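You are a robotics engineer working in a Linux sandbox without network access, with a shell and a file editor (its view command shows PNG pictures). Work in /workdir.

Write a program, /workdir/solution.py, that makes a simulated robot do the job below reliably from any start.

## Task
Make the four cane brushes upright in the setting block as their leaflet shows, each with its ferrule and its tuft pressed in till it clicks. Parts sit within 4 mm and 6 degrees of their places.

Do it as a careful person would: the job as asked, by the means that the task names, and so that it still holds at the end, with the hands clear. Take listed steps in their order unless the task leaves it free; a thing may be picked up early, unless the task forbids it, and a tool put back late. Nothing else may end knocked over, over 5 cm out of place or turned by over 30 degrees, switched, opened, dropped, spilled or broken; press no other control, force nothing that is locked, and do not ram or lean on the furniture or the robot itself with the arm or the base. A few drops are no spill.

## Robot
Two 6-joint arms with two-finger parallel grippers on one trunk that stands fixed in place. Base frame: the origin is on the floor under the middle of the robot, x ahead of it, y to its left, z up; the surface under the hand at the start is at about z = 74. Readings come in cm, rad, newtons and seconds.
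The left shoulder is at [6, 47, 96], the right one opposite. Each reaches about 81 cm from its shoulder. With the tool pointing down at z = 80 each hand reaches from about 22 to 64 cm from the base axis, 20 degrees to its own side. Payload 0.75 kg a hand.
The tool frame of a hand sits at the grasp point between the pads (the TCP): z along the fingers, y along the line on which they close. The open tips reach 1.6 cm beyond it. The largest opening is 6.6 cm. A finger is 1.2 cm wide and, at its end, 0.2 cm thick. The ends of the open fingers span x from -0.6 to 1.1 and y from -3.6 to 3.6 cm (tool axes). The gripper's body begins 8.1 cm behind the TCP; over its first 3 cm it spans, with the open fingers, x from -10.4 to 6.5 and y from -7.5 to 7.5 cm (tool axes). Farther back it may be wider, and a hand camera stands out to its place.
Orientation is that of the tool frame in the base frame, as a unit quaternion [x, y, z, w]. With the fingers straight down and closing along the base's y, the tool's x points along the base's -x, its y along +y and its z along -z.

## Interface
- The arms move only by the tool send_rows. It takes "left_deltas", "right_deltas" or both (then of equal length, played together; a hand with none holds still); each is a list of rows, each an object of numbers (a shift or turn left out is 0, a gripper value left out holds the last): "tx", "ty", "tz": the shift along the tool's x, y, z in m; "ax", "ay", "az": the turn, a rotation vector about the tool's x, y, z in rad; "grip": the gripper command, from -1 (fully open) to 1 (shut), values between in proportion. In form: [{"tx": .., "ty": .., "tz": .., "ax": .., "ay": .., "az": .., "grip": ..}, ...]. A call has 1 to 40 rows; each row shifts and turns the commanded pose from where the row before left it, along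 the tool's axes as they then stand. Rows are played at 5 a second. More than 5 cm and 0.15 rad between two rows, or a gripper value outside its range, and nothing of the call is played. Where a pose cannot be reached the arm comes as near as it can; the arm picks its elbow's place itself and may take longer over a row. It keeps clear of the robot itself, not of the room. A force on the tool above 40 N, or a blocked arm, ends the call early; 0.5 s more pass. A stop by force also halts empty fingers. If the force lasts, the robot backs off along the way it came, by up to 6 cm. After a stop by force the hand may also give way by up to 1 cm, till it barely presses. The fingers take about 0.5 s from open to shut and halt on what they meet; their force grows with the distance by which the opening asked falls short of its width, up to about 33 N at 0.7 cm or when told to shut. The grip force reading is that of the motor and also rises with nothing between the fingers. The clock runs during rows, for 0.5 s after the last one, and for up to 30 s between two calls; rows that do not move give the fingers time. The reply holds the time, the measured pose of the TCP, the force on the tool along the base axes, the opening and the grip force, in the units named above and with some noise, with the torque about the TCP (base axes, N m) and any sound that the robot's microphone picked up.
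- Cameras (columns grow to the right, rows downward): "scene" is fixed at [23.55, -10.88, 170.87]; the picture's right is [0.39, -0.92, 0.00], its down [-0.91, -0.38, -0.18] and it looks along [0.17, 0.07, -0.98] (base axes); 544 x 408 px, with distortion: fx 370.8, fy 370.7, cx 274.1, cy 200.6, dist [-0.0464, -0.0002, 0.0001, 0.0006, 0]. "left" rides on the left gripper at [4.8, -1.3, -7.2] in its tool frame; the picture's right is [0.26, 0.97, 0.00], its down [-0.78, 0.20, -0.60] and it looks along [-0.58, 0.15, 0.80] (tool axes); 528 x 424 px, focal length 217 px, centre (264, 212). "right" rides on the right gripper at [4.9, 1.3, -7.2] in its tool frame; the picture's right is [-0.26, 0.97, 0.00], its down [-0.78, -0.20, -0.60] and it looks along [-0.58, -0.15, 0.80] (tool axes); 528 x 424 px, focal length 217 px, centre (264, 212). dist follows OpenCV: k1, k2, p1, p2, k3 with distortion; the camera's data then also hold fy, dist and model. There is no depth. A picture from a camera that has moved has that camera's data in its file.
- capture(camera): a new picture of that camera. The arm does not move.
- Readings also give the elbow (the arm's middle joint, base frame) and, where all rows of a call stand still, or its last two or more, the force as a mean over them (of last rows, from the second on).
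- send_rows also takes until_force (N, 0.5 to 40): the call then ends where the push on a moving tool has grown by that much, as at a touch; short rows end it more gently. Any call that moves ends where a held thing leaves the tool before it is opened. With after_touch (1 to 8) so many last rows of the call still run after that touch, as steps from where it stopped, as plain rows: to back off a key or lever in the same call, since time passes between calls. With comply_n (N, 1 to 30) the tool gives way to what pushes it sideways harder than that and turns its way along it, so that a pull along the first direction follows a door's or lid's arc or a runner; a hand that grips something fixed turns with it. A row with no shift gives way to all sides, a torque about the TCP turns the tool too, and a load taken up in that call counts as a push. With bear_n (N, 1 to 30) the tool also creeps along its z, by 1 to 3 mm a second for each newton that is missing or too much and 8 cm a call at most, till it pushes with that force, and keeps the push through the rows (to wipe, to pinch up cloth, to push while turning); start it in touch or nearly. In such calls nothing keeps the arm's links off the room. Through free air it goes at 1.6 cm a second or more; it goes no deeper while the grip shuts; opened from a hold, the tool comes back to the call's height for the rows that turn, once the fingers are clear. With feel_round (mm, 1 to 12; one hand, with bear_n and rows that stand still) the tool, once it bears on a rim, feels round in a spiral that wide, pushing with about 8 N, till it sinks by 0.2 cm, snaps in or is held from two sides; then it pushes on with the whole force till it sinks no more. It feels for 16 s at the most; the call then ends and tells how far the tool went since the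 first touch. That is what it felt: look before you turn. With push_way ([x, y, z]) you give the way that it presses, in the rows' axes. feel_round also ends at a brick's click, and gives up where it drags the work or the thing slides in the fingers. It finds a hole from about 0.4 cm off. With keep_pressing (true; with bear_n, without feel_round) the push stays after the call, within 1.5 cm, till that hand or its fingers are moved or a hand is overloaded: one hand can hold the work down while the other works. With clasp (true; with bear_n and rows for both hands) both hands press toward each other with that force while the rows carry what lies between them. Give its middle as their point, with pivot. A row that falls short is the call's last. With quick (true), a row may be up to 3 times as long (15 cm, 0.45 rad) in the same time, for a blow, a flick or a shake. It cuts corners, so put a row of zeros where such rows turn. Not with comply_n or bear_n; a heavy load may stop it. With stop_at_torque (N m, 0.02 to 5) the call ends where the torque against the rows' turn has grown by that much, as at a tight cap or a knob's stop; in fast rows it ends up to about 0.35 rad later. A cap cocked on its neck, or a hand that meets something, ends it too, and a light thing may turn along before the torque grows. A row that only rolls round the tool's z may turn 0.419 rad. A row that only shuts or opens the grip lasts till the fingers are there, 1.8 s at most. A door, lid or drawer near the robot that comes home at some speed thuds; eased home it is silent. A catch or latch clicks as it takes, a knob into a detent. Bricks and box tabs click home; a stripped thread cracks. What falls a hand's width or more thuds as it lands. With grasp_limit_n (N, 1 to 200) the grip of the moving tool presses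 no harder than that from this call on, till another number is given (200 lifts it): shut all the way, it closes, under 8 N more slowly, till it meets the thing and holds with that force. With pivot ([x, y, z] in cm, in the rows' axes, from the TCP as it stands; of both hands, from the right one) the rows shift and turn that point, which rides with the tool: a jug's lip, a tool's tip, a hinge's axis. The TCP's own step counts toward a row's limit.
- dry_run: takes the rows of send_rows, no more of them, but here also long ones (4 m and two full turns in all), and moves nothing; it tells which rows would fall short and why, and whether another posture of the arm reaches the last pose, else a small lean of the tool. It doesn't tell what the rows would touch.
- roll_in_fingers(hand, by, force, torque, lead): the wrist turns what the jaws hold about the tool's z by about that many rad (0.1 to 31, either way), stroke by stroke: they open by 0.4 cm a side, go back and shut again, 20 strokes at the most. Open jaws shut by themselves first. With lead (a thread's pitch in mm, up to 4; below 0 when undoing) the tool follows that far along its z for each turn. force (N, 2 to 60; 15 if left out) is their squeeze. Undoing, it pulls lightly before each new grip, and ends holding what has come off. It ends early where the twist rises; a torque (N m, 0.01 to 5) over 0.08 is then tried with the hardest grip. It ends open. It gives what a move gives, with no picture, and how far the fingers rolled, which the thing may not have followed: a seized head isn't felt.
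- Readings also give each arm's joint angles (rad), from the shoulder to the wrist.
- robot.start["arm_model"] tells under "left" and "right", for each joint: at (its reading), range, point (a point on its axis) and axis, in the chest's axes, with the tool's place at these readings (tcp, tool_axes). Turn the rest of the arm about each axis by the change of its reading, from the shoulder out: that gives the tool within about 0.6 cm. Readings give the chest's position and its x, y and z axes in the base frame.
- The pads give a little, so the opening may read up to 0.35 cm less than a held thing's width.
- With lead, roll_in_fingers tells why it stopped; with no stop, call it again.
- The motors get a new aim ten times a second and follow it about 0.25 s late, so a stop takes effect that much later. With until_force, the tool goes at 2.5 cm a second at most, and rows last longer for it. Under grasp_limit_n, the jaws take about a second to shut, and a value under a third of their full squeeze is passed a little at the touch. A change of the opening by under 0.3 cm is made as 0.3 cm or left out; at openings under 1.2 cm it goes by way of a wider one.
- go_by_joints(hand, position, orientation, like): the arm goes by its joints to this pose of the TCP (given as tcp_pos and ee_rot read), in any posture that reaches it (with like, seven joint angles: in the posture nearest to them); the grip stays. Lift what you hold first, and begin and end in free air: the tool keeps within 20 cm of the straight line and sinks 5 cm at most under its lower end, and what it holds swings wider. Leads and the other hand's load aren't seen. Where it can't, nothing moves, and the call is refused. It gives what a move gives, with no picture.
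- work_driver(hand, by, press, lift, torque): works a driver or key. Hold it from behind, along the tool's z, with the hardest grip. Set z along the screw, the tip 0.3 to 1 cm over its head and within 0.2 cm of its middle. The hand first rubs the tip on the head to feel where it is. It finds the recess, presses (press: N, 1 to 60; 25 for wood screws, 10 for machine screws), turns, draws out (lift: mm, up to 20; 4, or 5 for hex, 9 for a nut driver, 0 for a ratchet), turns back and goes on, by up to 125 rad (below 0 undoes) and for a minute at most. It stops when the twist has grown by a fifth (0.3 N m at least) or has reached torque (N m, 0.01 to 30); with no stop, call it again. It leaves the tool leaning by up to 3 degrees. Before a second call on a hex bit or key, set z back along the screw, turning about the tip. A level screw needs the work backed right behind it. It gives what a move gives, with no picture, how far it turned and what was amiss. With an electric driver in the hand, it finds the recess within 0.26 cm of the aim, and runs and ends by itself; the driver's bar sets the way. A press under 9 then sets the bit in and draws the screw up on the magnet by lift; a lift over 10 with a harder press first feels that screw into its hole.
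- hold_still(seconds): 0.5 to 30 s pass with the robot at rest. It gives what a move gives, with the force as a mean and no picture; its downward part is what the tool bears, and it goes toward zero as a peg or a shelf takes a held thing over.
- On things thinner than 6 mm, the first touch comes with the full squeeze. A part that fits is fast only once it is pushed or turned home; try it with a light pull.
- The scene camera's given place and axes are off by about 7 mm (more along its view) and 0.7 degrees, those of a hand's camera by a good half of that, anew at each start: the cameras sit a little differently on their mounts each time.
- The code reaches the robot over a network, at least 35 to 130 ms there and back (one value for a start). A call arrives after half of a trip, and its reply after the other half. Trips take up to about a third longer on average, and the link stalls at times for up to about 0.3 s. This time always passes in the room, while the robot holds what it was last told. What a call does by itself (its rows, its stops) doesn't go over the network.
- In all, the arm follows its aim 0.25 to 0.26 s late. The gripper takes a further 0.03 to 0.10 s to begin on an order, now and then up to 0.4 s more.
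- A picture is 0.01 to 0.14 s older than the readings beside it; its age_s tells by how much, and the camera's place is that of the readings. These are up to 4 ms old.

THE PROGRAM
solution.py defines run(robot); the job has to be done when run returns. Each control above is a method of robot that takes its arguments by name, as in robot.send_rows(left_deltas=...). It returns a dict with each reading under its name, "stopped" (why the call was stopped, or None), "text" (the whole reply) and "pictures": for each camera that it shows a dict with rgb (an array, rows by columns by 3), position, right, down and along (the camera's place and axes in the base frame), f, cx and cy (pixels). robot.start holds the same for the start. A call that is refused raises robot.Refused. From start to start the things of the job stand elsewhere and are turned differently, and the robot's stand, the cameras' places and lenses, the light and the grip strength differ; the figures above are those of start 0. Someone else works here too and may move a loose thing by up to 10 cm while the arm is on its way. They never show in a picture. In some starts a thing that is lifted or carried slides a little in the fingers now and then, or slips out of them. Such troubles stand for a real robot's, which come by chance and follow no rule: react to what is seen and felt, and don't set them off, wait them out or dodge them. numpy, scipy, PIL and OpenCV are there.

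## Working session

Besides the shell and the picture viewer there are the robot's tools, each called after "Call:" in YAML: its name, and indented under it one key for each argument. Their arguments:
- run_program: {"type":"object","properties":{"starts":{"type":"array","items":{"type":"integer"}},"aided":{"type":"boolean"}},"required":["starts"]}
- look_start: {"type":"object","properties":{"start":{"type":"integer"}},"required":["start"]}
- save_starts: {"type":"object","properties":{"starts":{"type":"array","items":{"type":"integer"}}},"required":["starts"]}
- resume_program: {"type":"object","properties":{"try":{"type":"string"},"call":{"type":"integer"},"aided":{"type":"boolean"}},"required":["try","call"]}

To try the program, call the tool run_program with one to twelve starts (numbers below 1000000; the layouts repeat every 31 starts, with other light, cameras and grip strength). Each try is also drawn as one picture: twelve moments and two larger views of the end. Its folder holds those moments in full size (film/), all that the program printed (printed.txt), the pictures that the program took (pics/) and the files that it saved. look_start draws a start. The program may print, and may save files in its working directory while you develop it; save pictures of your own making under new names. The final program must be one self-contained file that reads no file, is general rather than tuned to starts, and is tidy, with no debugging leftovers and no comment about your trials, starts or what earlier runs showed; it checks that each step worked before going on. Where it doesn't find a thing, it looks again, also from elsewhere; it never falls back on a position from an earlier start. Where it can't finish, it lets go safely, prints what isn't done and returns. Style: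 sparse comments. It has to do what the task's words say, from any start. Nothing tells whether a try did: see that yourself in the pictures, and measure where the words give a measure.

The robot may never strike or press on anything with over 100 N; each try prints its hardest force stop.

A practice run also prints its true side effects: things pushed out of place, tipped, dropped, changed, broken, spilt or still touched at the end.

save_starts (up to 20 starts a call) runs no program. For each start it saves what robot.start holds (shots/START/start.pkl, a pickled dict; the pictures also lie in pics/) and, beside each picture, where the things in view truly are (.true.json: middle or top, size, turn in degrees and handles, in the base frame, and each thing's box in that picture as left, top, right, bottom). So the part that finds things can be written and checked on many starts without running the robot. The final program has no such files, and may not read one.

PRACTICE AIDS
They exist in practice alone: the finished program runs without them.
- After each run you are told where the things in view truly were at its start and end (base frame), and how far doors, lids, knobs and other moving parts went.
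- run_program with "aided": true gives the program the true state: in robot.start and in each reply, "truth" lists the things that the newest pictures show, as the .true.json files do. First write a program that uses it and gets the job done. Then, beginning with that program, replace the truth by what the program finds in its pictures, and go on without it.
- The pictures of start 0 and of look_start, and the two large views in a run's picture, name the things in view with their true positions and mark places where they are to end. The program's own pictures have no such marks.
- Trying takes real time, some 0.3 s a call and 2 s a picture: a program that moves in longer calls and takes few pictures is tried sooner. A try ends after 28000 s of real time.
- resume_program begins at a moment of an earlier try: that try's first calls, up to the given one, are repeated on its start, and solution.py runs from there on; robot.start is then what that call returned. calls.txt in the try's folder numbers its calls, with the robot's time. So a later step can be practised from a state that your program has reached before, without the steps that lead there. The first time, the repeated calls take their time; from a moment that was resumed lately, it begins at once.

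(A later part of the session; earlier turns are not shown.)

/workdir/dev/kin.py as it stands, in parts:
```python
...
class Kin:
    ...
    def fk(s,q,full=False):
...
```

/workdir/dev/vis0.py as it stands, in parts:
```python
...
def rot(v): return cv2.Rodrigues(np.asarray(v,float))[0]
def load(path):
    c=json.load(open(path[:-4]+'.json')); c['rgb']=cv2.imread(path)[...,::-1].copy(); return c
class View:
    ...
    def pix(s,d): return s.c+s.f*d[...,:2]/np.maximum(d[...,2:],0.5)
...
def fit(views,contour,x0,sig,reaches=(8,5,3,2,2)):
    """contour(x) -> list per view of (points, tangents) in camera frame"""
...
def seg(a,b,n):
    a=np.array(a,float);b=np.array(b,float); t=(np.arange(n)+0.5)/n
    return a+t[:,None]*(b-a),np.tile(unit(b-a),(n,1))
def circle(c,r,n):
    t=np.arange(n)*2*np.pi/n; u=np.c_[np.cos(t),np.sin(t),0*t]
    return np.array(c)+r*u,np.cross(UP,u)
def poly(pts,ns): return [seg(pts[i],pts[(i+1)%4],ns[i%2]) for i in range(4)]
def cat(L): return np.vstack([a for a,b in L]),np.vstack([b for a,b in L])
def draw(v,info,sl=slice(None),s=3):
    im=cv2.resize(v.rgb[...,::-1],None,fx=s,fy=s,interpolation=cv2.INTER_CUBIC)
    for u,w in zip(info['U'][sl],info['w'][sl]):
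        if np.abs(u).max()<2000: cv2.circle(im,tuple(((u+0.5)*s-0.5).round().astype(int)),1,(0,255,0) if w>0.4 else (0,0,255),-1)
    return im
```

View /workdir/v/m.png

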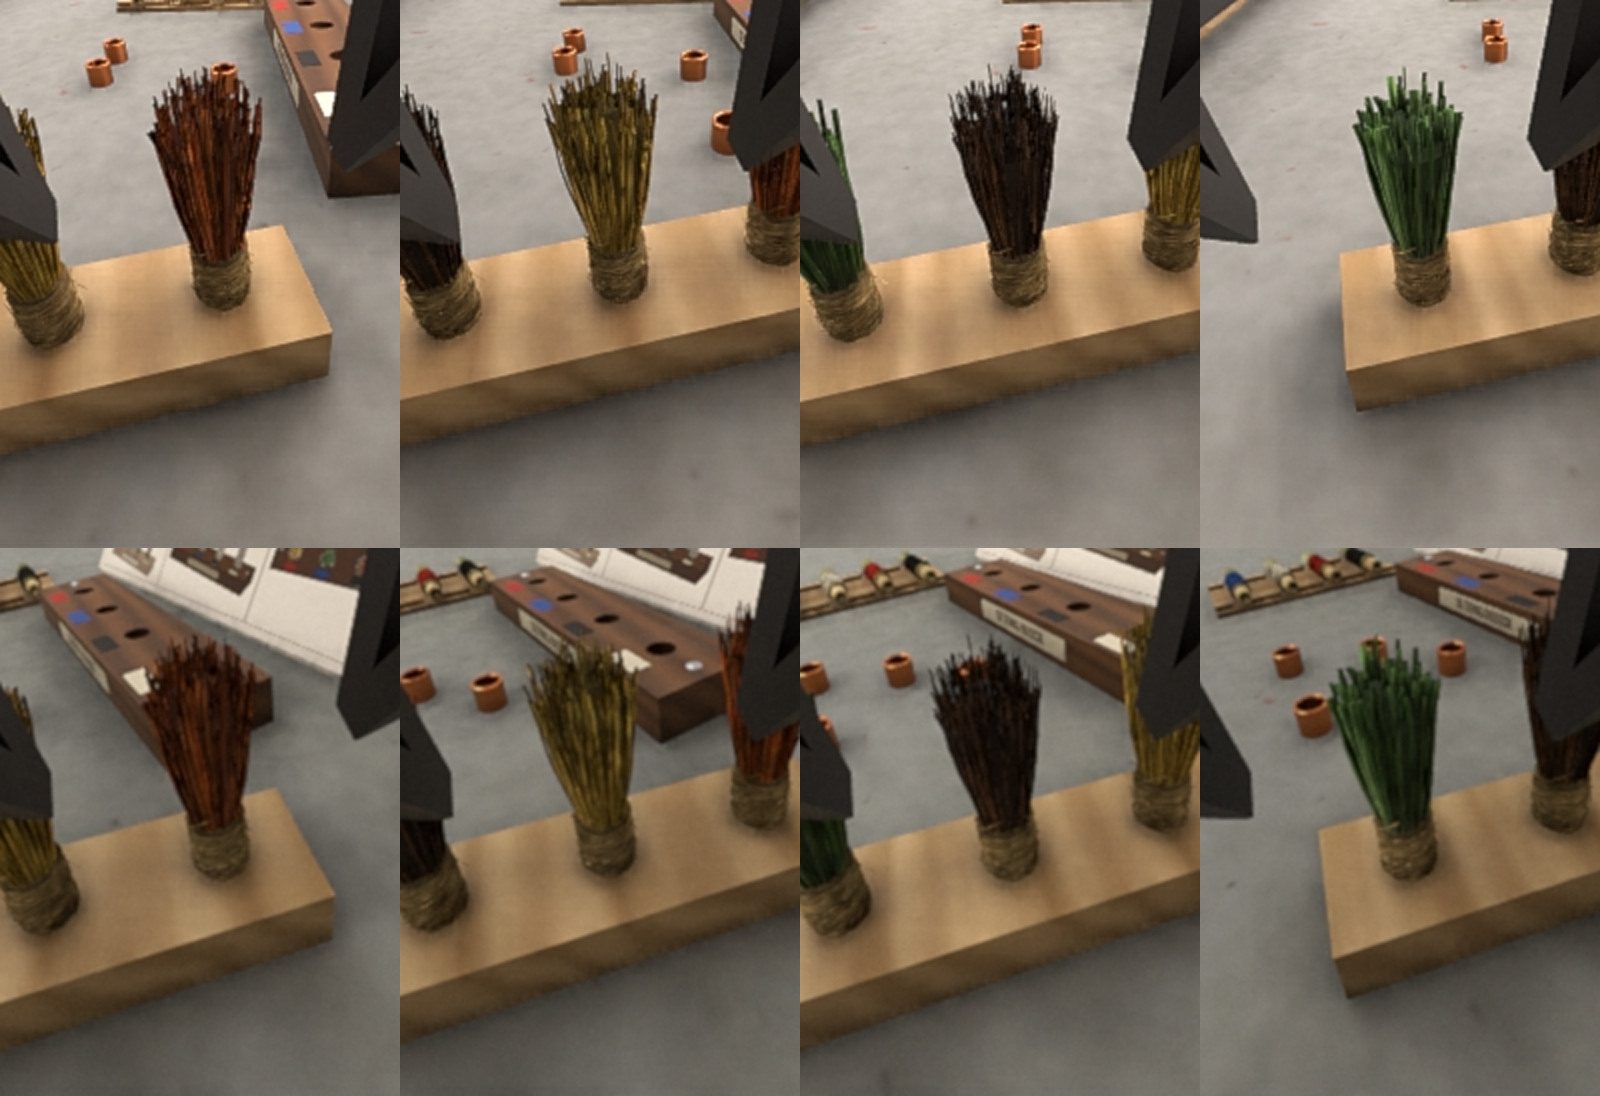

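View /workdir/runs/006_start1/film.png

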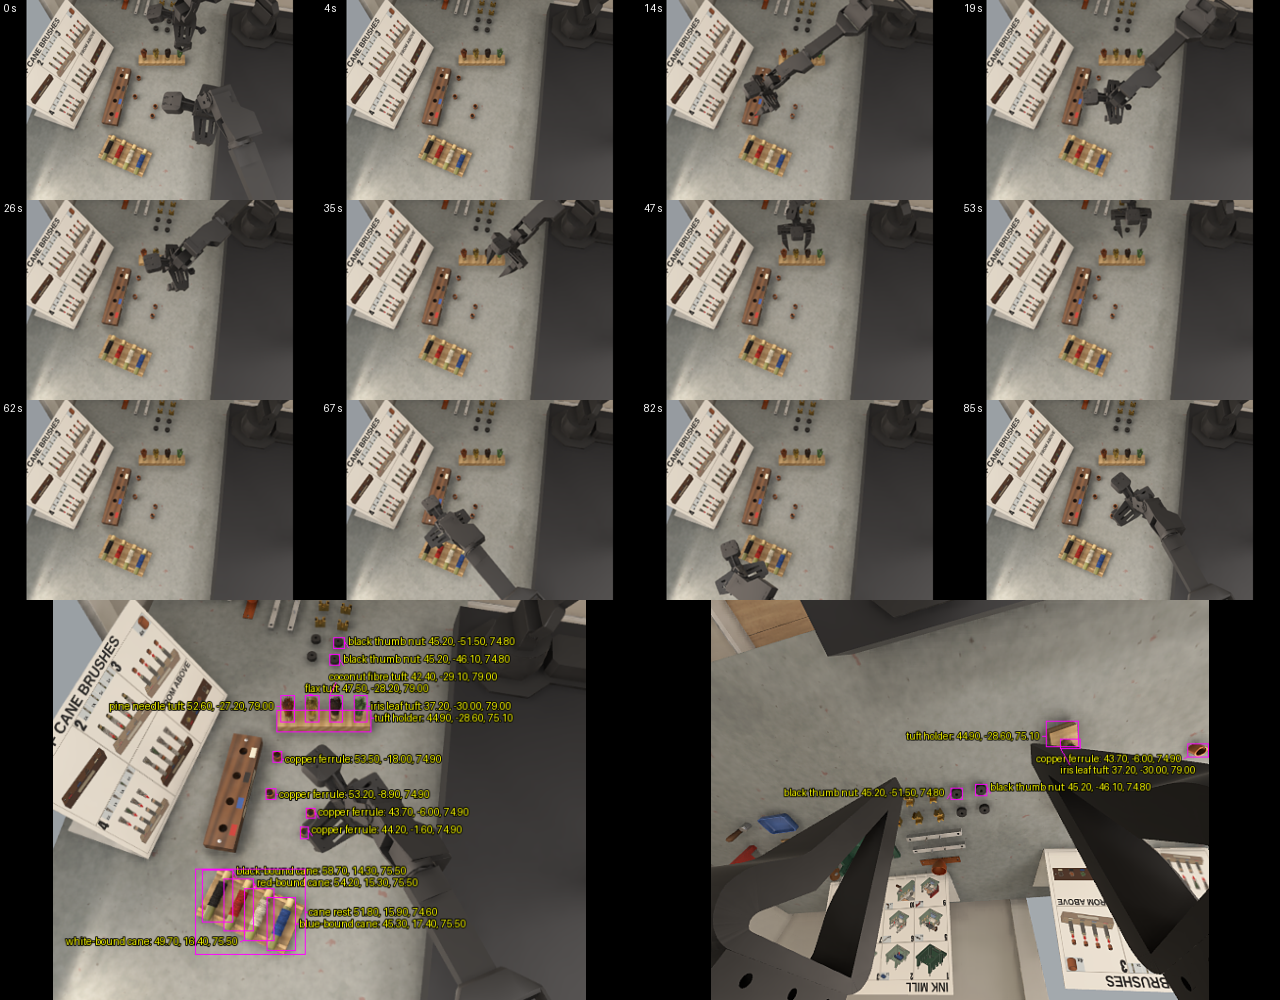

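```bash
cd /workdir; cat >> dev/vis0.py <<'EOF'
def field(v,blur):
    if not hasattr(v,'fields'):
        g=np.log(v.img+12); gx=cv2.Sobel(g,-1,1,0)/8; gy=cv2.Sobel(g,-1,0,1)/8
        a=(gx*gx).sum(2); b=(gy*gy).sum(2); c=(gx*gy).sum(2); t=a+b
        v.fields={0:np.dstack([a-b,2*c])/(t+0.004+0.5*cv2.GaussianBlur(t,(0,0),2.5))[...,None]}
    if blur not in v.fields: v.fields[blur]=cv2.GaussianBlur(v.fields[0],(0,0),blur)*np.hypot(1,blur/1.2)
    return v.fields[blur]
def match(v,P,T,blur):
    uv=v.pix(P); d=v.pix(P+1e-2*T)-uv; d/=np.linalg.norm(d,axis=-1,keepdims=True)+1e-9
    uv=uv.astype(np.float32); F=cv2.remap(field(v,blur),uv[...,0],uv[...,1],cv2.INTER_LINEAR)
    return np.clip(F[...,0]*(d[...,1]**2-d[...,0]**2)-2*F[...,1]*d[...,0]*d[...,1],-0.3,0.9).mean(-1)
def anneal(score,sig,n=3000,seed=0):
    rng=np.random.default_rng(seed); sig=np.array(sig,float); X=rng.normal(size=(n,len(sig))); X[0]=0
    for k,(blur,step) in enumerate([(6,.3),(6,.2),(3,.12),(3,.08),(1.5,.04),(1.5,.02),(1.5,0)]):
        s=score(X*sig,blur)-0.002*(X**2).sum(1); best=X[np.argsort(-s)[:30]]
        X=np.vstack([best,best[rng.integers(30,size=n//3)]+step*rng.normal(size=(n//3,len(sig)))])
    return best[0]*sig,s.max()
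def block_contour():
    C=poly([(-3.2,13,0),(-3.2,-13,0),(3.2,-13,0),(3.2,13,0)],(36,12))
    for y in (9,3,-3,-9):
        C.append(circle((0,y,0),0.865,16)); C+=poly([(-2.81,y+1.21,.03),(-2.81,y-1.21,.03),(-1.59,y-1.21,.03),(-1.59,y+1.21,.03)],(6,4))
    C+=poly([(-3.23,5.5,-.62),(-3.23,-5.5,-.62),(-3.23,-5.5,-2.17),(-3.23,5.5,-2.17)],(14,3))
    C.append(seg((-3.2,13,-2.78),(-3.2,-13,-2.78),16))
    return cat(C)
BP,BT=block_contour()
def find_block(v,B,R0=None,p0=None,sig=(.05,1.0)):
    R0=v.R if R0 is None else R0; p0=v.p if p0 is None else p0
    P=(BP+B-p0)@R0; T=BT@R0; c=P.mean(0)
    def score(X,blur):
        Q=Rot.from_rotvec(X[:,:3]).as_matrix().astype(np.float32)
        return match(v,(P[::2]@Q+X[:,None,3:]).astype(np.float32),(T[::2]@Q).astype(np.float32),blur)
    x,sc=anneal(score,[sig[0]]*3+[sig[1]]*3)
    x,info=fit([v],lambda x:[(P@rot(x[:3])+x[3:],T@rot(x[:3]))],x,[.1]*3+[2]*3,(6,4,3,2,2))
    R=R0@rot(x[:3]); p=p0-R@x[3:]
    return R,p,sc,info
EOF
cat > dev/cal.py <<'EOF'
import sys; sys.path.insert(0,'/workdir/dev')
from vis0 import *
import pickle,time
np.set_printoptions(precision=2,suppress=True,linewidth=180)
out={}
for s in (1,4,10):
    L=pickle.load(open(f'runs/006_start{s}/log.pkl','rb')); out[s]=[]
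    B=np.array([60.7,-8.5,76.8])
    for e in L:
        if e[0]=='pic' and e[2]=='block':
            v=View(e[3]); t=time.time(); R,p,sc,info=find_block(v,B); side=e[1]
            Rt=Rot.from_quat(e[4][side+'_ee_rot']).as_matrix(); tcp=np.array(e[4][side+'_tcp_pos'])
            print(s,side[0],tcp.round(),np.degrees(Rot.from_matrix(R@v.R.T).as_rotvec()),p-v.p,'sc %.2f w %d'%(sc,info['w'].sum()),np.degrees(info['sd'][:3]).max().round(2),Rt.T@(v.p-tcp),round(time.time()-t,1))
            out[s].append((side,np.array(e[4][side+'_joint angles']),v.p,v.R,p,R,sc,info['w'].sum(),info['sd']))
pickle.dump(out,open('dev/cal.pkl','wb'))
EOF
python3 dev/cal.py
```

```text
1 r [ 45. -23.  97.] [-1.58 -2.09  2.87] [-0.33 -0.41 -0.1 ] sc 0.54 w 176 0.58 [ 4.8   1.14 -7.2 ] 0.2
1 r [ 50. -10.  91.] [-1.69 -2.44  2.82] [-0.42 -0.36 -0.3 ] sc 0.39 w 181 0.41 [ 4.8   1.15 -7.27] 0.2
1 r [ 59. -17.  88.] [-2.29 -2.37  2.99] [-0.32 -0.41 -0.21] sc 0.72 w 220 0.22 [ 4.86  1.17 -7.23] 0.2
1 r [ 59. -12.  86.] [-2.28 -2.58  2.9 ] [-0.34 -0.35 -0.26] sc 0.62 w 185 0.21 [ 4.81  1.17 -7.25] 0.2
1 r [59. -0. 84.] [-1.95 -3.19  2.85] [-0.34 -0.36 -0.35] sc 0.23 w 69 0.32 [ 4.84  1.15 -7.23] 0.2
1 r [59. -1. 88.] [-2.11 -3.05  2.61] [-0.35 -0.34 -0.31] sc 0.11 w 40 0.7 [ 4.85  1.14 -7.29] 0.2
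1 r [60. -6. 87.] [-2.17 -2.9   2.68] [-0.32 -0.31 -0.25] sc 0.31 w 103 0.34 [ 4.89  1.16 -7.3 ] 0.2
1 r [46. -1. 87.] [-1.68 -2.4   2.91] [-0.48 -0.33 -0.21] sc 0.52 w 171 0.37 [ 4.79  1.16 -7.21] 0.2
1 r [45. -5. 80.] [-1.15 -9.07 -1.73] [ 0.64 -2.62 -0.09] sc 0.19 w 38 0.58 [ 4.9   1.16 -7.24] 0.2
1 r [40. -8. 98.] [-1.53 -2.58  2.94] [-0.39 -0.37 -0.18] sc 0.56 w 188 0.51 [ 4.84  1.13 -7.25] 0.2
1 r [ 55. -28.  95.] [-1.82 -1.85  2.85] [ 0.01 -0.39  0.1 ] sc 0.58 w 185 0.48 [ 4.94  1.18 -7.22] 0.2
1 r [ 38. -15.  95.] [-1.77 -2.72  3.13] [-0.17 -0.36 -0.  ] sc 0.54 w 187 0.42 [ 4.92  1.16 -7.25] 0.2
1 r [ 36. -30.  95.] [-2.14 -2.25  3.05] [-0.17 -0.39 -0.03] sc 0.49 w 177 0.64 [ 4.85  1.12 -7.25] 0.2
1 l [45. 19. 97.] [ 1.06 -2.35 -1.39] [ 0.09 -0.63 -0.95] sc 0.35 w 134 0.76 [ 4.74 -1.14 -7.32] 0.2
1 l [50. 11. 89.] [ 1.06 -2.5  -1.44] [ 0.08 -0.91 -0.87] sc 0.45 w 151 0.44 [ 4.73 -1.15 -7.28] 0.2
1 l [52.  0. 89.] [ 0.81 -2.55 -1.87] [ 0.14 -1.27 -0.5 ] sc 0.69 w 217 0.22 [ 4.75 -1.17 -7.26] 0.2
1 l [46.  1. 87.] [-2.85 -1.45 -5.3 ] [-1.75  0.88 -0.65] sc 0.25 w 46 0.81 [ 4.73 -1.21 -7.27] 0.2
1 l [37. 12. 91.] [ 0.33 -1.94 -2.71] [ 0.33 -1.24 -0.28] sc 0.50 w 158 0.65 [ 4.81 -1.12 -7.29] 0.2
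1 l [45. 14. 83.] [ 0.9  -2.2  -1.95] [ 0.16 -1.13 -0.83] sc 0.59 w 186 0.29 [ 4.83 -1.14 -7.33] 0.2
1 l [54. 25. 88.] [-0.1  -3.57 -3.24] [-5.53  2.15 -2.42] sc 0.25 w 54 1.18 [ 4.8 -1.2 -7.3] 0.2
1 l [40.  1. 92.] [ 0.35 -2.4  -1.93] [ 0.16 -1.06 -0.39] sc 0.55 w 169 0.45 [ 4.73 -1.18 -7.26] 0.2
4 r [ 45. -22.  97.] [ 0.51 -0.95  0.03] [ 0.08 -0.23 -0.34] sc 0.57 w 146 0.64 [ 4.89  1.21 -7.22] 0.2
4 r [ 50. -10.  91.] [ 0.52 -0.24  0.06] [ 0.42 -0.4  -0.03] sc 0.41 w 148 0.45 [ 4.87  1.22 -7.25] 0.2
4 r [ 60. -18.  87.] [ 0.45 -0.58 -0.09] [ 0.46 -0.45  0.15] sc 0.73 w 189 0.23 [ 4.89  1.25 -7.29] 0.2
4 r [ 60. -12.  87.] [ 0.39 -0.41 -0.13] [ 0.47 -0.44  0.23] sc 0.59 w 150 0.23 [ 4.86  1.24 -7.3 ] 0.2
4 r [60. -0. 85.] [ 0.43 -0.6  -0.22] [ 0.39 -0.42  0.34] sc 0.19 w 59 0.39 [ 4.88  1.24 -7.3 ] 0.2
4 r [60. -0. 88.] [-1.53  4.87  4.2 ] [-2.49 -2.08 -1.15] sc 0.06 w 19 0.77 [ 4.87  1.23 -7.31] 0.2
4 r [60. -6. 87.] [ 0.55 -0.67 -0.08] [ 0.48 -0.39  0.27] sc 0.29 w 79 0.45 [ 4.96  1.24 -7.27] 0.2
4 r [46. -0. 87.] [ 2.89 -8.04  2.97] [-0.93 -0.04 -0.61] sc 0.24 w 48 0.68 [ 4.92  1.2  -7.25] 0.2
4 r [45. -5. 80.] [ 0.21 -1.73 -0.77] [-1.33 -2.91  0.54] sc 0.24 w 44 0.83 [ 4.92  1.27 -7.29] 0.2
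4 r [40. -8. 98.] [ 0.44 -1.45  0.03] [-0.18 -0.23 -0.6 ] sc 0.55 w 147 0.61 [ 4.89  1.21 -7.25] 0.2
4 r [ 55. -28.  95.] [ 0.27 -0.69 -0.09] [ 0.28 -0.    0.11] sc 0.56 w 134 0.54 [ 4.92  1.28 -7.24] 0.2
4 r [ 38. -15.  95.] [ 0.33 -0.42 -0.38] [ 0.28 -0.19  0.31] sc 0.56 w 140 0.48 [ 4.93  1.22 -7.29] 0.2
4 r [ 36. -30.  95.] [ 0.62 -1.    0.06] [ 0.27 -0.35 -0.2 ] sc 0.47 w 129 0.78 [ 4.94  1.24 -7.26] 0.2
4 l [45. 18. 97.] [-4.13  5.8  -3.39] [-0.62 -0.32 -0.36] sc 0.25 w 58 1.15 [ 4.71 -1.26 -7.28] 0.2
4 l [50. 11. 89.] [-1.92 -0.47 -4.64] [ 0.52 -0.77  0.1 ] sc 0.23 w 52 1.04 [ 4.71 -1.25 -7.23] 0.2
4 l [52.  0. 89.] [-0.22 -1.22  1.22] [-0.69 -1.47 -0.3 ] sc 0.71 w 201 0.24 [ 4.76 -1.28 -7.21] 0.2
4 l [46.  0. 87.] [-3.14  1.61 -2.9 ] [-0.11 -0.97  2.6 ] sc 0.29 w 52 0.95 [ 4.77 -1.28 -7.25] 0.2
4 l [38. 12. 91.] [-0.72 -1.11 -0.14] [-0.51 -1.24 -0.52] sc 0.54 w 177 0.66 [ 4.77 -1.24 -7.23] 0.2
4 l [45. 14. 83.] [ 2.12 -3.05  2.33] [-0.31 -1.24 -0.37] sc 0.64 w 174 0.31 [ 4.77 -1.2  -7.3 ] 0.2
4 l [55. 25. 88.] [ 0.66 -4.7  -2.95] [-1.63 -0.03 -0.62] sc 0.22 w 55 1.2 [ 4.75 -1.28 -7.29] 0.2
4 l [40.  1. 92.] [-0.89 -2.42  1.6 ] [-0.32 -1.21 -0.24] sc 0.55 w 152 0.56 [ 4.74 -1.25 -7.25] 0.2
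10 r [ 45. -22.  97.] [-2.14 -0.19 -0.01] [-0.64 -0.42  0.54] sc 0.46 w 174 0.68 [ 4.83  1.18 -7.22] 0.2
10 r [ 50. -10.  91.] [-1.68  0.24  0.05] [-0.55  1.89  0.63] sc 0.30 w 87 0.89 [ 4.79  1.15 -7.24] 0.2
10 r [ 60. -18.  88.] [-1.72  0.44  0.12] [-0.77 -0.44  0.18] sc 0.72 w 242 0.22 [ 4.83  1.18 -7.24] 0.2
10 r [ 59. -12.  86.] [-1.63  0.25  0.17] [-0.82 -0.47  0.05] sc 0.68 w 204 0.2 [ 4.84  1.16 -7.24] 0.2
10 r [60. -1. 84.] [-1.35  0.16  0.26] [-0.84 -0.61 -0.21] sc 0.29 w 79 0.29 [ 4.79  1.19 -7.25] 0.2
10 r [60. -0. 88.] [-1.59  0.4  -0.03] [-0.82 -0.63 -0.1 ] sc 0.18 w 53 0.54 [ 4.83  1.14 -7.27] 0.2
10 r [60. -6. 87.] [-1.44  0.09  0.18] [-0.82 -0.6  -0.09] sc 0.42 w 122 0.27 [ 4.91  1.14 -7.27] 0.2
10 r [46. -0. 87.] [-1.94 -0.49 -0.48] [-0.65 -0.2   0.33] sc 0.46 w 169 0.39 [ 4.82  1.15 -7.24] 0.2
10 r [45. -5. 80.] [-2.82  0.46 -2.64] [-0.71 -1.47  0.31] sc 0.23 w 58 0.96 [ 4.87  1.1  -7.3 ] 0.2
10 r [40. -8. 98.] [-1.88 -0.46 -0.36] [-0.61 -0.39  0.38] sc 0.55 w 198 0.54 [ 4.83  1.14 -7.25] 0.2
10 r [ 55. -28.  95.] [-1.71  0.78  0.13] [-0.31 -0.81  0.63] sc 0.57 w 211 0.5 [ 4.89  1.17 -7.26] 0.2
10 r [ 38. -15.  95.] [-1.47  0.22  0.46] [-0.7  -0.77  0.06] sc 0.55 w 215 0.42 [ 4.87  1.17 -7.25] 0.2
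10 r [ 36. -30.  95.] [-1.42  0.11  0.82] [-0.42 -0.86 -0.02] sc 0.51 w 197 0.62 [ 4.9   1.14 -7.27] 0.3
10 l [45. 18. 97.] [-4.01  1.34 -5.7 ] [1.46 0.87 0.66] sc 0.26 w 65 1.17 [ 4.75 -1.15 -7.26] 0.3
10 l [50. 11. 89.] [-5.61  3.39 -8.14] [2.19 0.22 0.75] sc 0.27 w 75 0.91 [ 4.74 -1.19 -7.25] 0.3
10 l [52.  0. 89.] [ 0.78 -3.16 -2.42] [-0.8  -0.43 -0.33] sc 0.67 w 240 0.23 [ 4.77 -1.17 -7.22] 0.3
10 l [46.  0. 87.] [-1.12  3.31 -4.38] [-2.01 -1.57  1.8 ] sc 0.23 w 52 0.78 [ 4.7  -1.2  -7.26] 0.4
10 l [38. 12. 91.] [ 0.45 -3.06 -2.82] [-0.69 -0.41 -0.37] sc 0.53 w 191 0.63 [ 4.83 -1.19 -7.3 ] 0.3
10 l [45. 14. 83.] [-0.06 -2.14 -3.02] [-0.37 -0.29 -0.13] sc 0.58 w 220 0.29 [ 4.82 -1.19 -7.32] 0.3
10 l [55. 25. 88.] [-0.07  1.69 -6.58] [-3.94  0.69  1.95] sc 0.24 w 59 1.13 [ 4.76 -1.18 -7.29] 0.3
10 l [40.  1. 92.] [ 0.28 -2.53 -3.1 ] [-0.93 -0.41 -0.3 ] sc 0.57 w 213 0.46 [ 4.71 -1.18 -7.27] 0.3
```

```bash
cd /workdir; cat > dev/cal2.py <<'EOF'
import sys; sys.path.insert(0,'/workdir/dev')
from vis0 import *
from kin import Kin
import pickle
from scipy.optimize import least_squares
np.set_printoptions(precision=2,suppress=True,linewidth=180)
out=pickle.load(open('dev/cal.pkl','rb'))
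for s in out:
  st=pickle.load(open(f'shots/{s}/start.pkl','rb'))
  for side in ('right',):
    K=Kin(st['arm_model'][side]); D=[d for d in out[s] if d[0]==side and d[6]>0.38]
    for name,use in dict(joint=[1,0,0],jointflex=[1,1,0],jointtool=[1,0,1],all=[1,1,1]).items():
        def res(x,full=False):
            r=[]
            for _,q,pc,Rc,p,R,sc,w,sd in D:
                q=q[[0,1,3,4,5,6]]; p0,R0,J,P=K.fk(q,True)
                dq=x[:6]+use[1]*x[6:12]*J[2]/50
                p1,R1=K.fk(q+dq); R1=R1@rot(x[12:15]*use[2])
                pc1=p1+R1@(R0.T@(pc-p0)+x[15:18])+np.r_[x[18:20],0]; Rc1=R1@R0.T@Rc
                dr=Rot.from_matrix(R@Rc1.T).as_rotvec(); B=np.array([60.7,-8.5,76.8])
                e=p-pc1+np.cross(dr,B-p)
                r.append(np.r_[dr/np.radians(0.15),e/0.04])
            if full: return np.array(r)*[.15,.15,.15,.04,.04,.04]
            return np.r_[np.ravel(r),x/np.r_[[0.04]*6,[0.02]*6,[0.04]*3,[0.4]*3,2,2]]
        sol=least_squares(res,np.zeros(20),loss='soft_l1'); x=sol.x
        print(s,side,name,np.degrees(x[:6]),np.degrees(x[6:12])[[1,2,4]],np.degrees(x[12:15]),x[15:],'rms',np.sqrt((res(x,True)**2).mean(0)))
EOF
python3 dev/cal2.py
```

```text
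1 right joint [ 0.36  0.32 -0.35 -2.23 -0.72 -2.12] [-0. -0. -0.] [ 0.  0. -0.] [ 0.05 -0.22 -0.05 -0.7  -0.06] rms [0.14 0.23 0.1  0.02 0.06 0.09]
1 right jointflex [ 0.39 -0.19 -0.74 -2.22 -0.72 -2.09] [-0.22 -0.87  0.12] [ 0. -0.  0.] [ 0.07 -0.23  0.11 -0.68 -0.04] rms [0.18 0.18 0.09 0.03 0.05 0.06]
1 right jointtool [ 0.52  0.27 -0.22 -2.06 -0.59 -1.06] [-0.  0. -0.] [ 0.3  -0.37 -1.06] [ 0.13 -0.05 -0.08 -0.38 -0.24] rms [0.11 0.11 0.08 0.02 0.02 0.04]
1 right all [ 0.52  0.22 -0.61 -2.06 -0.56 -1.06] [-0.01 -0.52  0.02] [ 0.31 -0.31 -1.06] [ 0.09 -0.05 -0.   -0.45 -0.27] rms [0.1  0.11 0.08 0.02 0.02 0.04]
4 right joint [-0.45  0.01  0.04  0.39 -0.72 -0.52] [0. 0. 0.] [ 0. -0. -0.] [-0.4  -0.27  0.04 -0.36 -0.15] rms [0.16 0.54 0.11 0.04 0.04 0.03]
4 right jointflex [-0.44 -0.34  0.72  0.4  -0.84 -0.52] [-0.19  0.72 -0.71] [ 0. -0. -0.] [-0.36 -0.27  0.06 -0.29 -0.12] rms [0.17 0.53 0.11 0.04 0.04 0.03]
4 right jointtool [-0.38 -0.02  0.1   0.48 -0.75 -0.26] [0. 0. 0.] [ 0.18  0.01 -0.26] [-0.41 -0.16  0.04 -0.26 -0.29] rms [0.14 0.54 0.12 0.04 0.04 0.02]
4 right all [-0.38 -0.22  0.64  0.49 -0.83 -0.26] [-0.13  0.76 -0.84] [ 0.18  0.03 -0.26] [-0.37 -0.17  0.07 -0.24 -0.28] rms [0.15 0.52 0.12 0.03 0.04 0.02]
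10 right joint [ 0.33  0.12 -0.24 -1.56  1.35  0.69] [-0.  0.  0.] [-0.  0. -0.] [ 0.52  0.05 -0.52  0.08 -0.09] rms [0.16 0.22 0.16 0.07 0.06 0.05]
10 right jointflex [ 0.34  0.17 -0.79 -1.56  1.41  0.69] [ 0.06 -0.83  0.77] [0. 0. 0.] [ 0.5   0.05 -0.5   0.07 -0.1 ] rms [0.15 0.22 0.16 0.06 0.06 0.04]
10 right jointtool [ 0.47  0.11 -0.22 -1.42  1.4   0.34] [-0.  0. -0.] [ 0.27 -0.12  0.35] [ 0.54  0.2  -0.52  0.28 -0.32] rms [0.11 0.17 0.14 0.05 0.05 0.04]
10 right all [ 0.46  0.3  -0.56 -1.42  1.46  0.34] [ 0.13 -0.46  0.56] [ 0.27 -0.16  0.34] [ 0.52  0.2  -0.56  0.28 -0.32] rms [0.11 0.18 0.14 0.05 0.05 0.03]
```

```bash
cd /workdir; cat >> dev/vis0.py <<'EOF'
def lathe(shape,b,a):
    """shape: ('side',s0,r0,s1,r1,n) / ('near'|'far'|'ring'|'top'|'foot',s,r,n); b,a in camera frame"""
    e=-b-a*(-b@a); d=np.linalg.norm(e); e=e/d; f=np.cross(a,e); h=-b@a; C=[]
    for el in shape:
        if el[0]=='side':
            _,s0,r0,s1,r1,n=el; k=(r1-r0)/(s1-s0); w=np.arccos(np.clip((r0+k*(h-s0))/d,-1,1))
            for g in (1,-1):
                u=e*np.cos(w)+g*f*np.sin(w); C.append(seg(b+a*s0+u*r0,b+a*s1+u*r1,n))
        else:
            kind,s,r,n=el; w=np.arccos(min(r/d,1))*0.92; t=(np.arange(n)+.5)/n*2-1
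            t={'near':t*w,'far':np.pi+t*(np.pi-w)*0.85,'ring':t*np.pi}[kind][:,None]
            C.append((b+a*s+r*(e*np.cos(t)+f*np.sin(t)),f*np.cos(t)-e*np.sin(t)))
    return cat(C)
EOF
cat > dev/geo.py <<'EOF'
import sys; sys.path.insert(0,'/workdir/dev')
from vis0 import *
import pickle
np.set_printoptions(precision=3,suppress=True,linewidth=180)
v=View(load('runs/004_start1/pics/033_left.png'))
def cane(g):
    rg,rb,rt,s1,s2,s3=g
    return [('near',0,rg,8),('side',0.1,rg,s1-.1,rg,10),('near',s1,rb-.05,8),('side',s1+.2,rb,s2-.2,rb,14),('near',s2,rb-.05,8),('side',s2+.1,rg,s3-.05,rg,3),('near',s3,rg,8),('side',s3+.2,rt,10.1,rt,8),('near',10.2,rt,8)]
cs=np.array([[45.3,17.4,75.5],[49.7,16.4,75.5],[54.2,15.3,75.5],[58.7,14.3,75.5]]); a=np.array([np.cos(np.radians(-103)),np.sin(np.radians(-103)),0])
g0=[.82,.95,.72,2.6,7.7,8.4]
def con(x):
    R=v.R@rot(x[6:9]); p=v.p+x[9:12]; return [cat([lathe(cane(x[:6]),(c+x[12+3*i:15+3*i]-a*5.1-p)@R,a@R) for i,c in enumerate(cs)])]
P,T=con(np.r_[g0,np.zeros(18)])[0]
def score(X,blur):
    Q=Rot.from_rotvec(X[:,:3]).as_matrix(); return match(v,P@Q+X[:,None,3:],T@Q,blur)
x,sc=anneal(score,[.04]*3+[.8]*3); print(x,sc)
x,info=fit([v],con,np.r_[g0,x[:3],-v.R@rot(x[:3])@x[3:],np.zeros(12)],[.1,.1,.1,.3,.3,.3]+[.05]*3+[1]*3+[.04]*12,(8,8,5,5,3,3,2,2)); print(x[:6],info['sd'][:6],x[6:12])
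A=draw(v,info,s=4)[::-1,::-1][580:1696,340:1450]
cv2.imwrite('v/m.png',A)
EOF
python3 dev/geo.py
```

```text
[-0.059 -0.006  0.054  0.072  0.976 -0.655] 0.4130819142556087
[0.842 0.964 0.697 2.792 7.839 8.462] [0.01  0.008 0.009 0.026 0.022 0.021] [-0.043 -0.008  0.053 -0.209 -0.126 -0.977]
```

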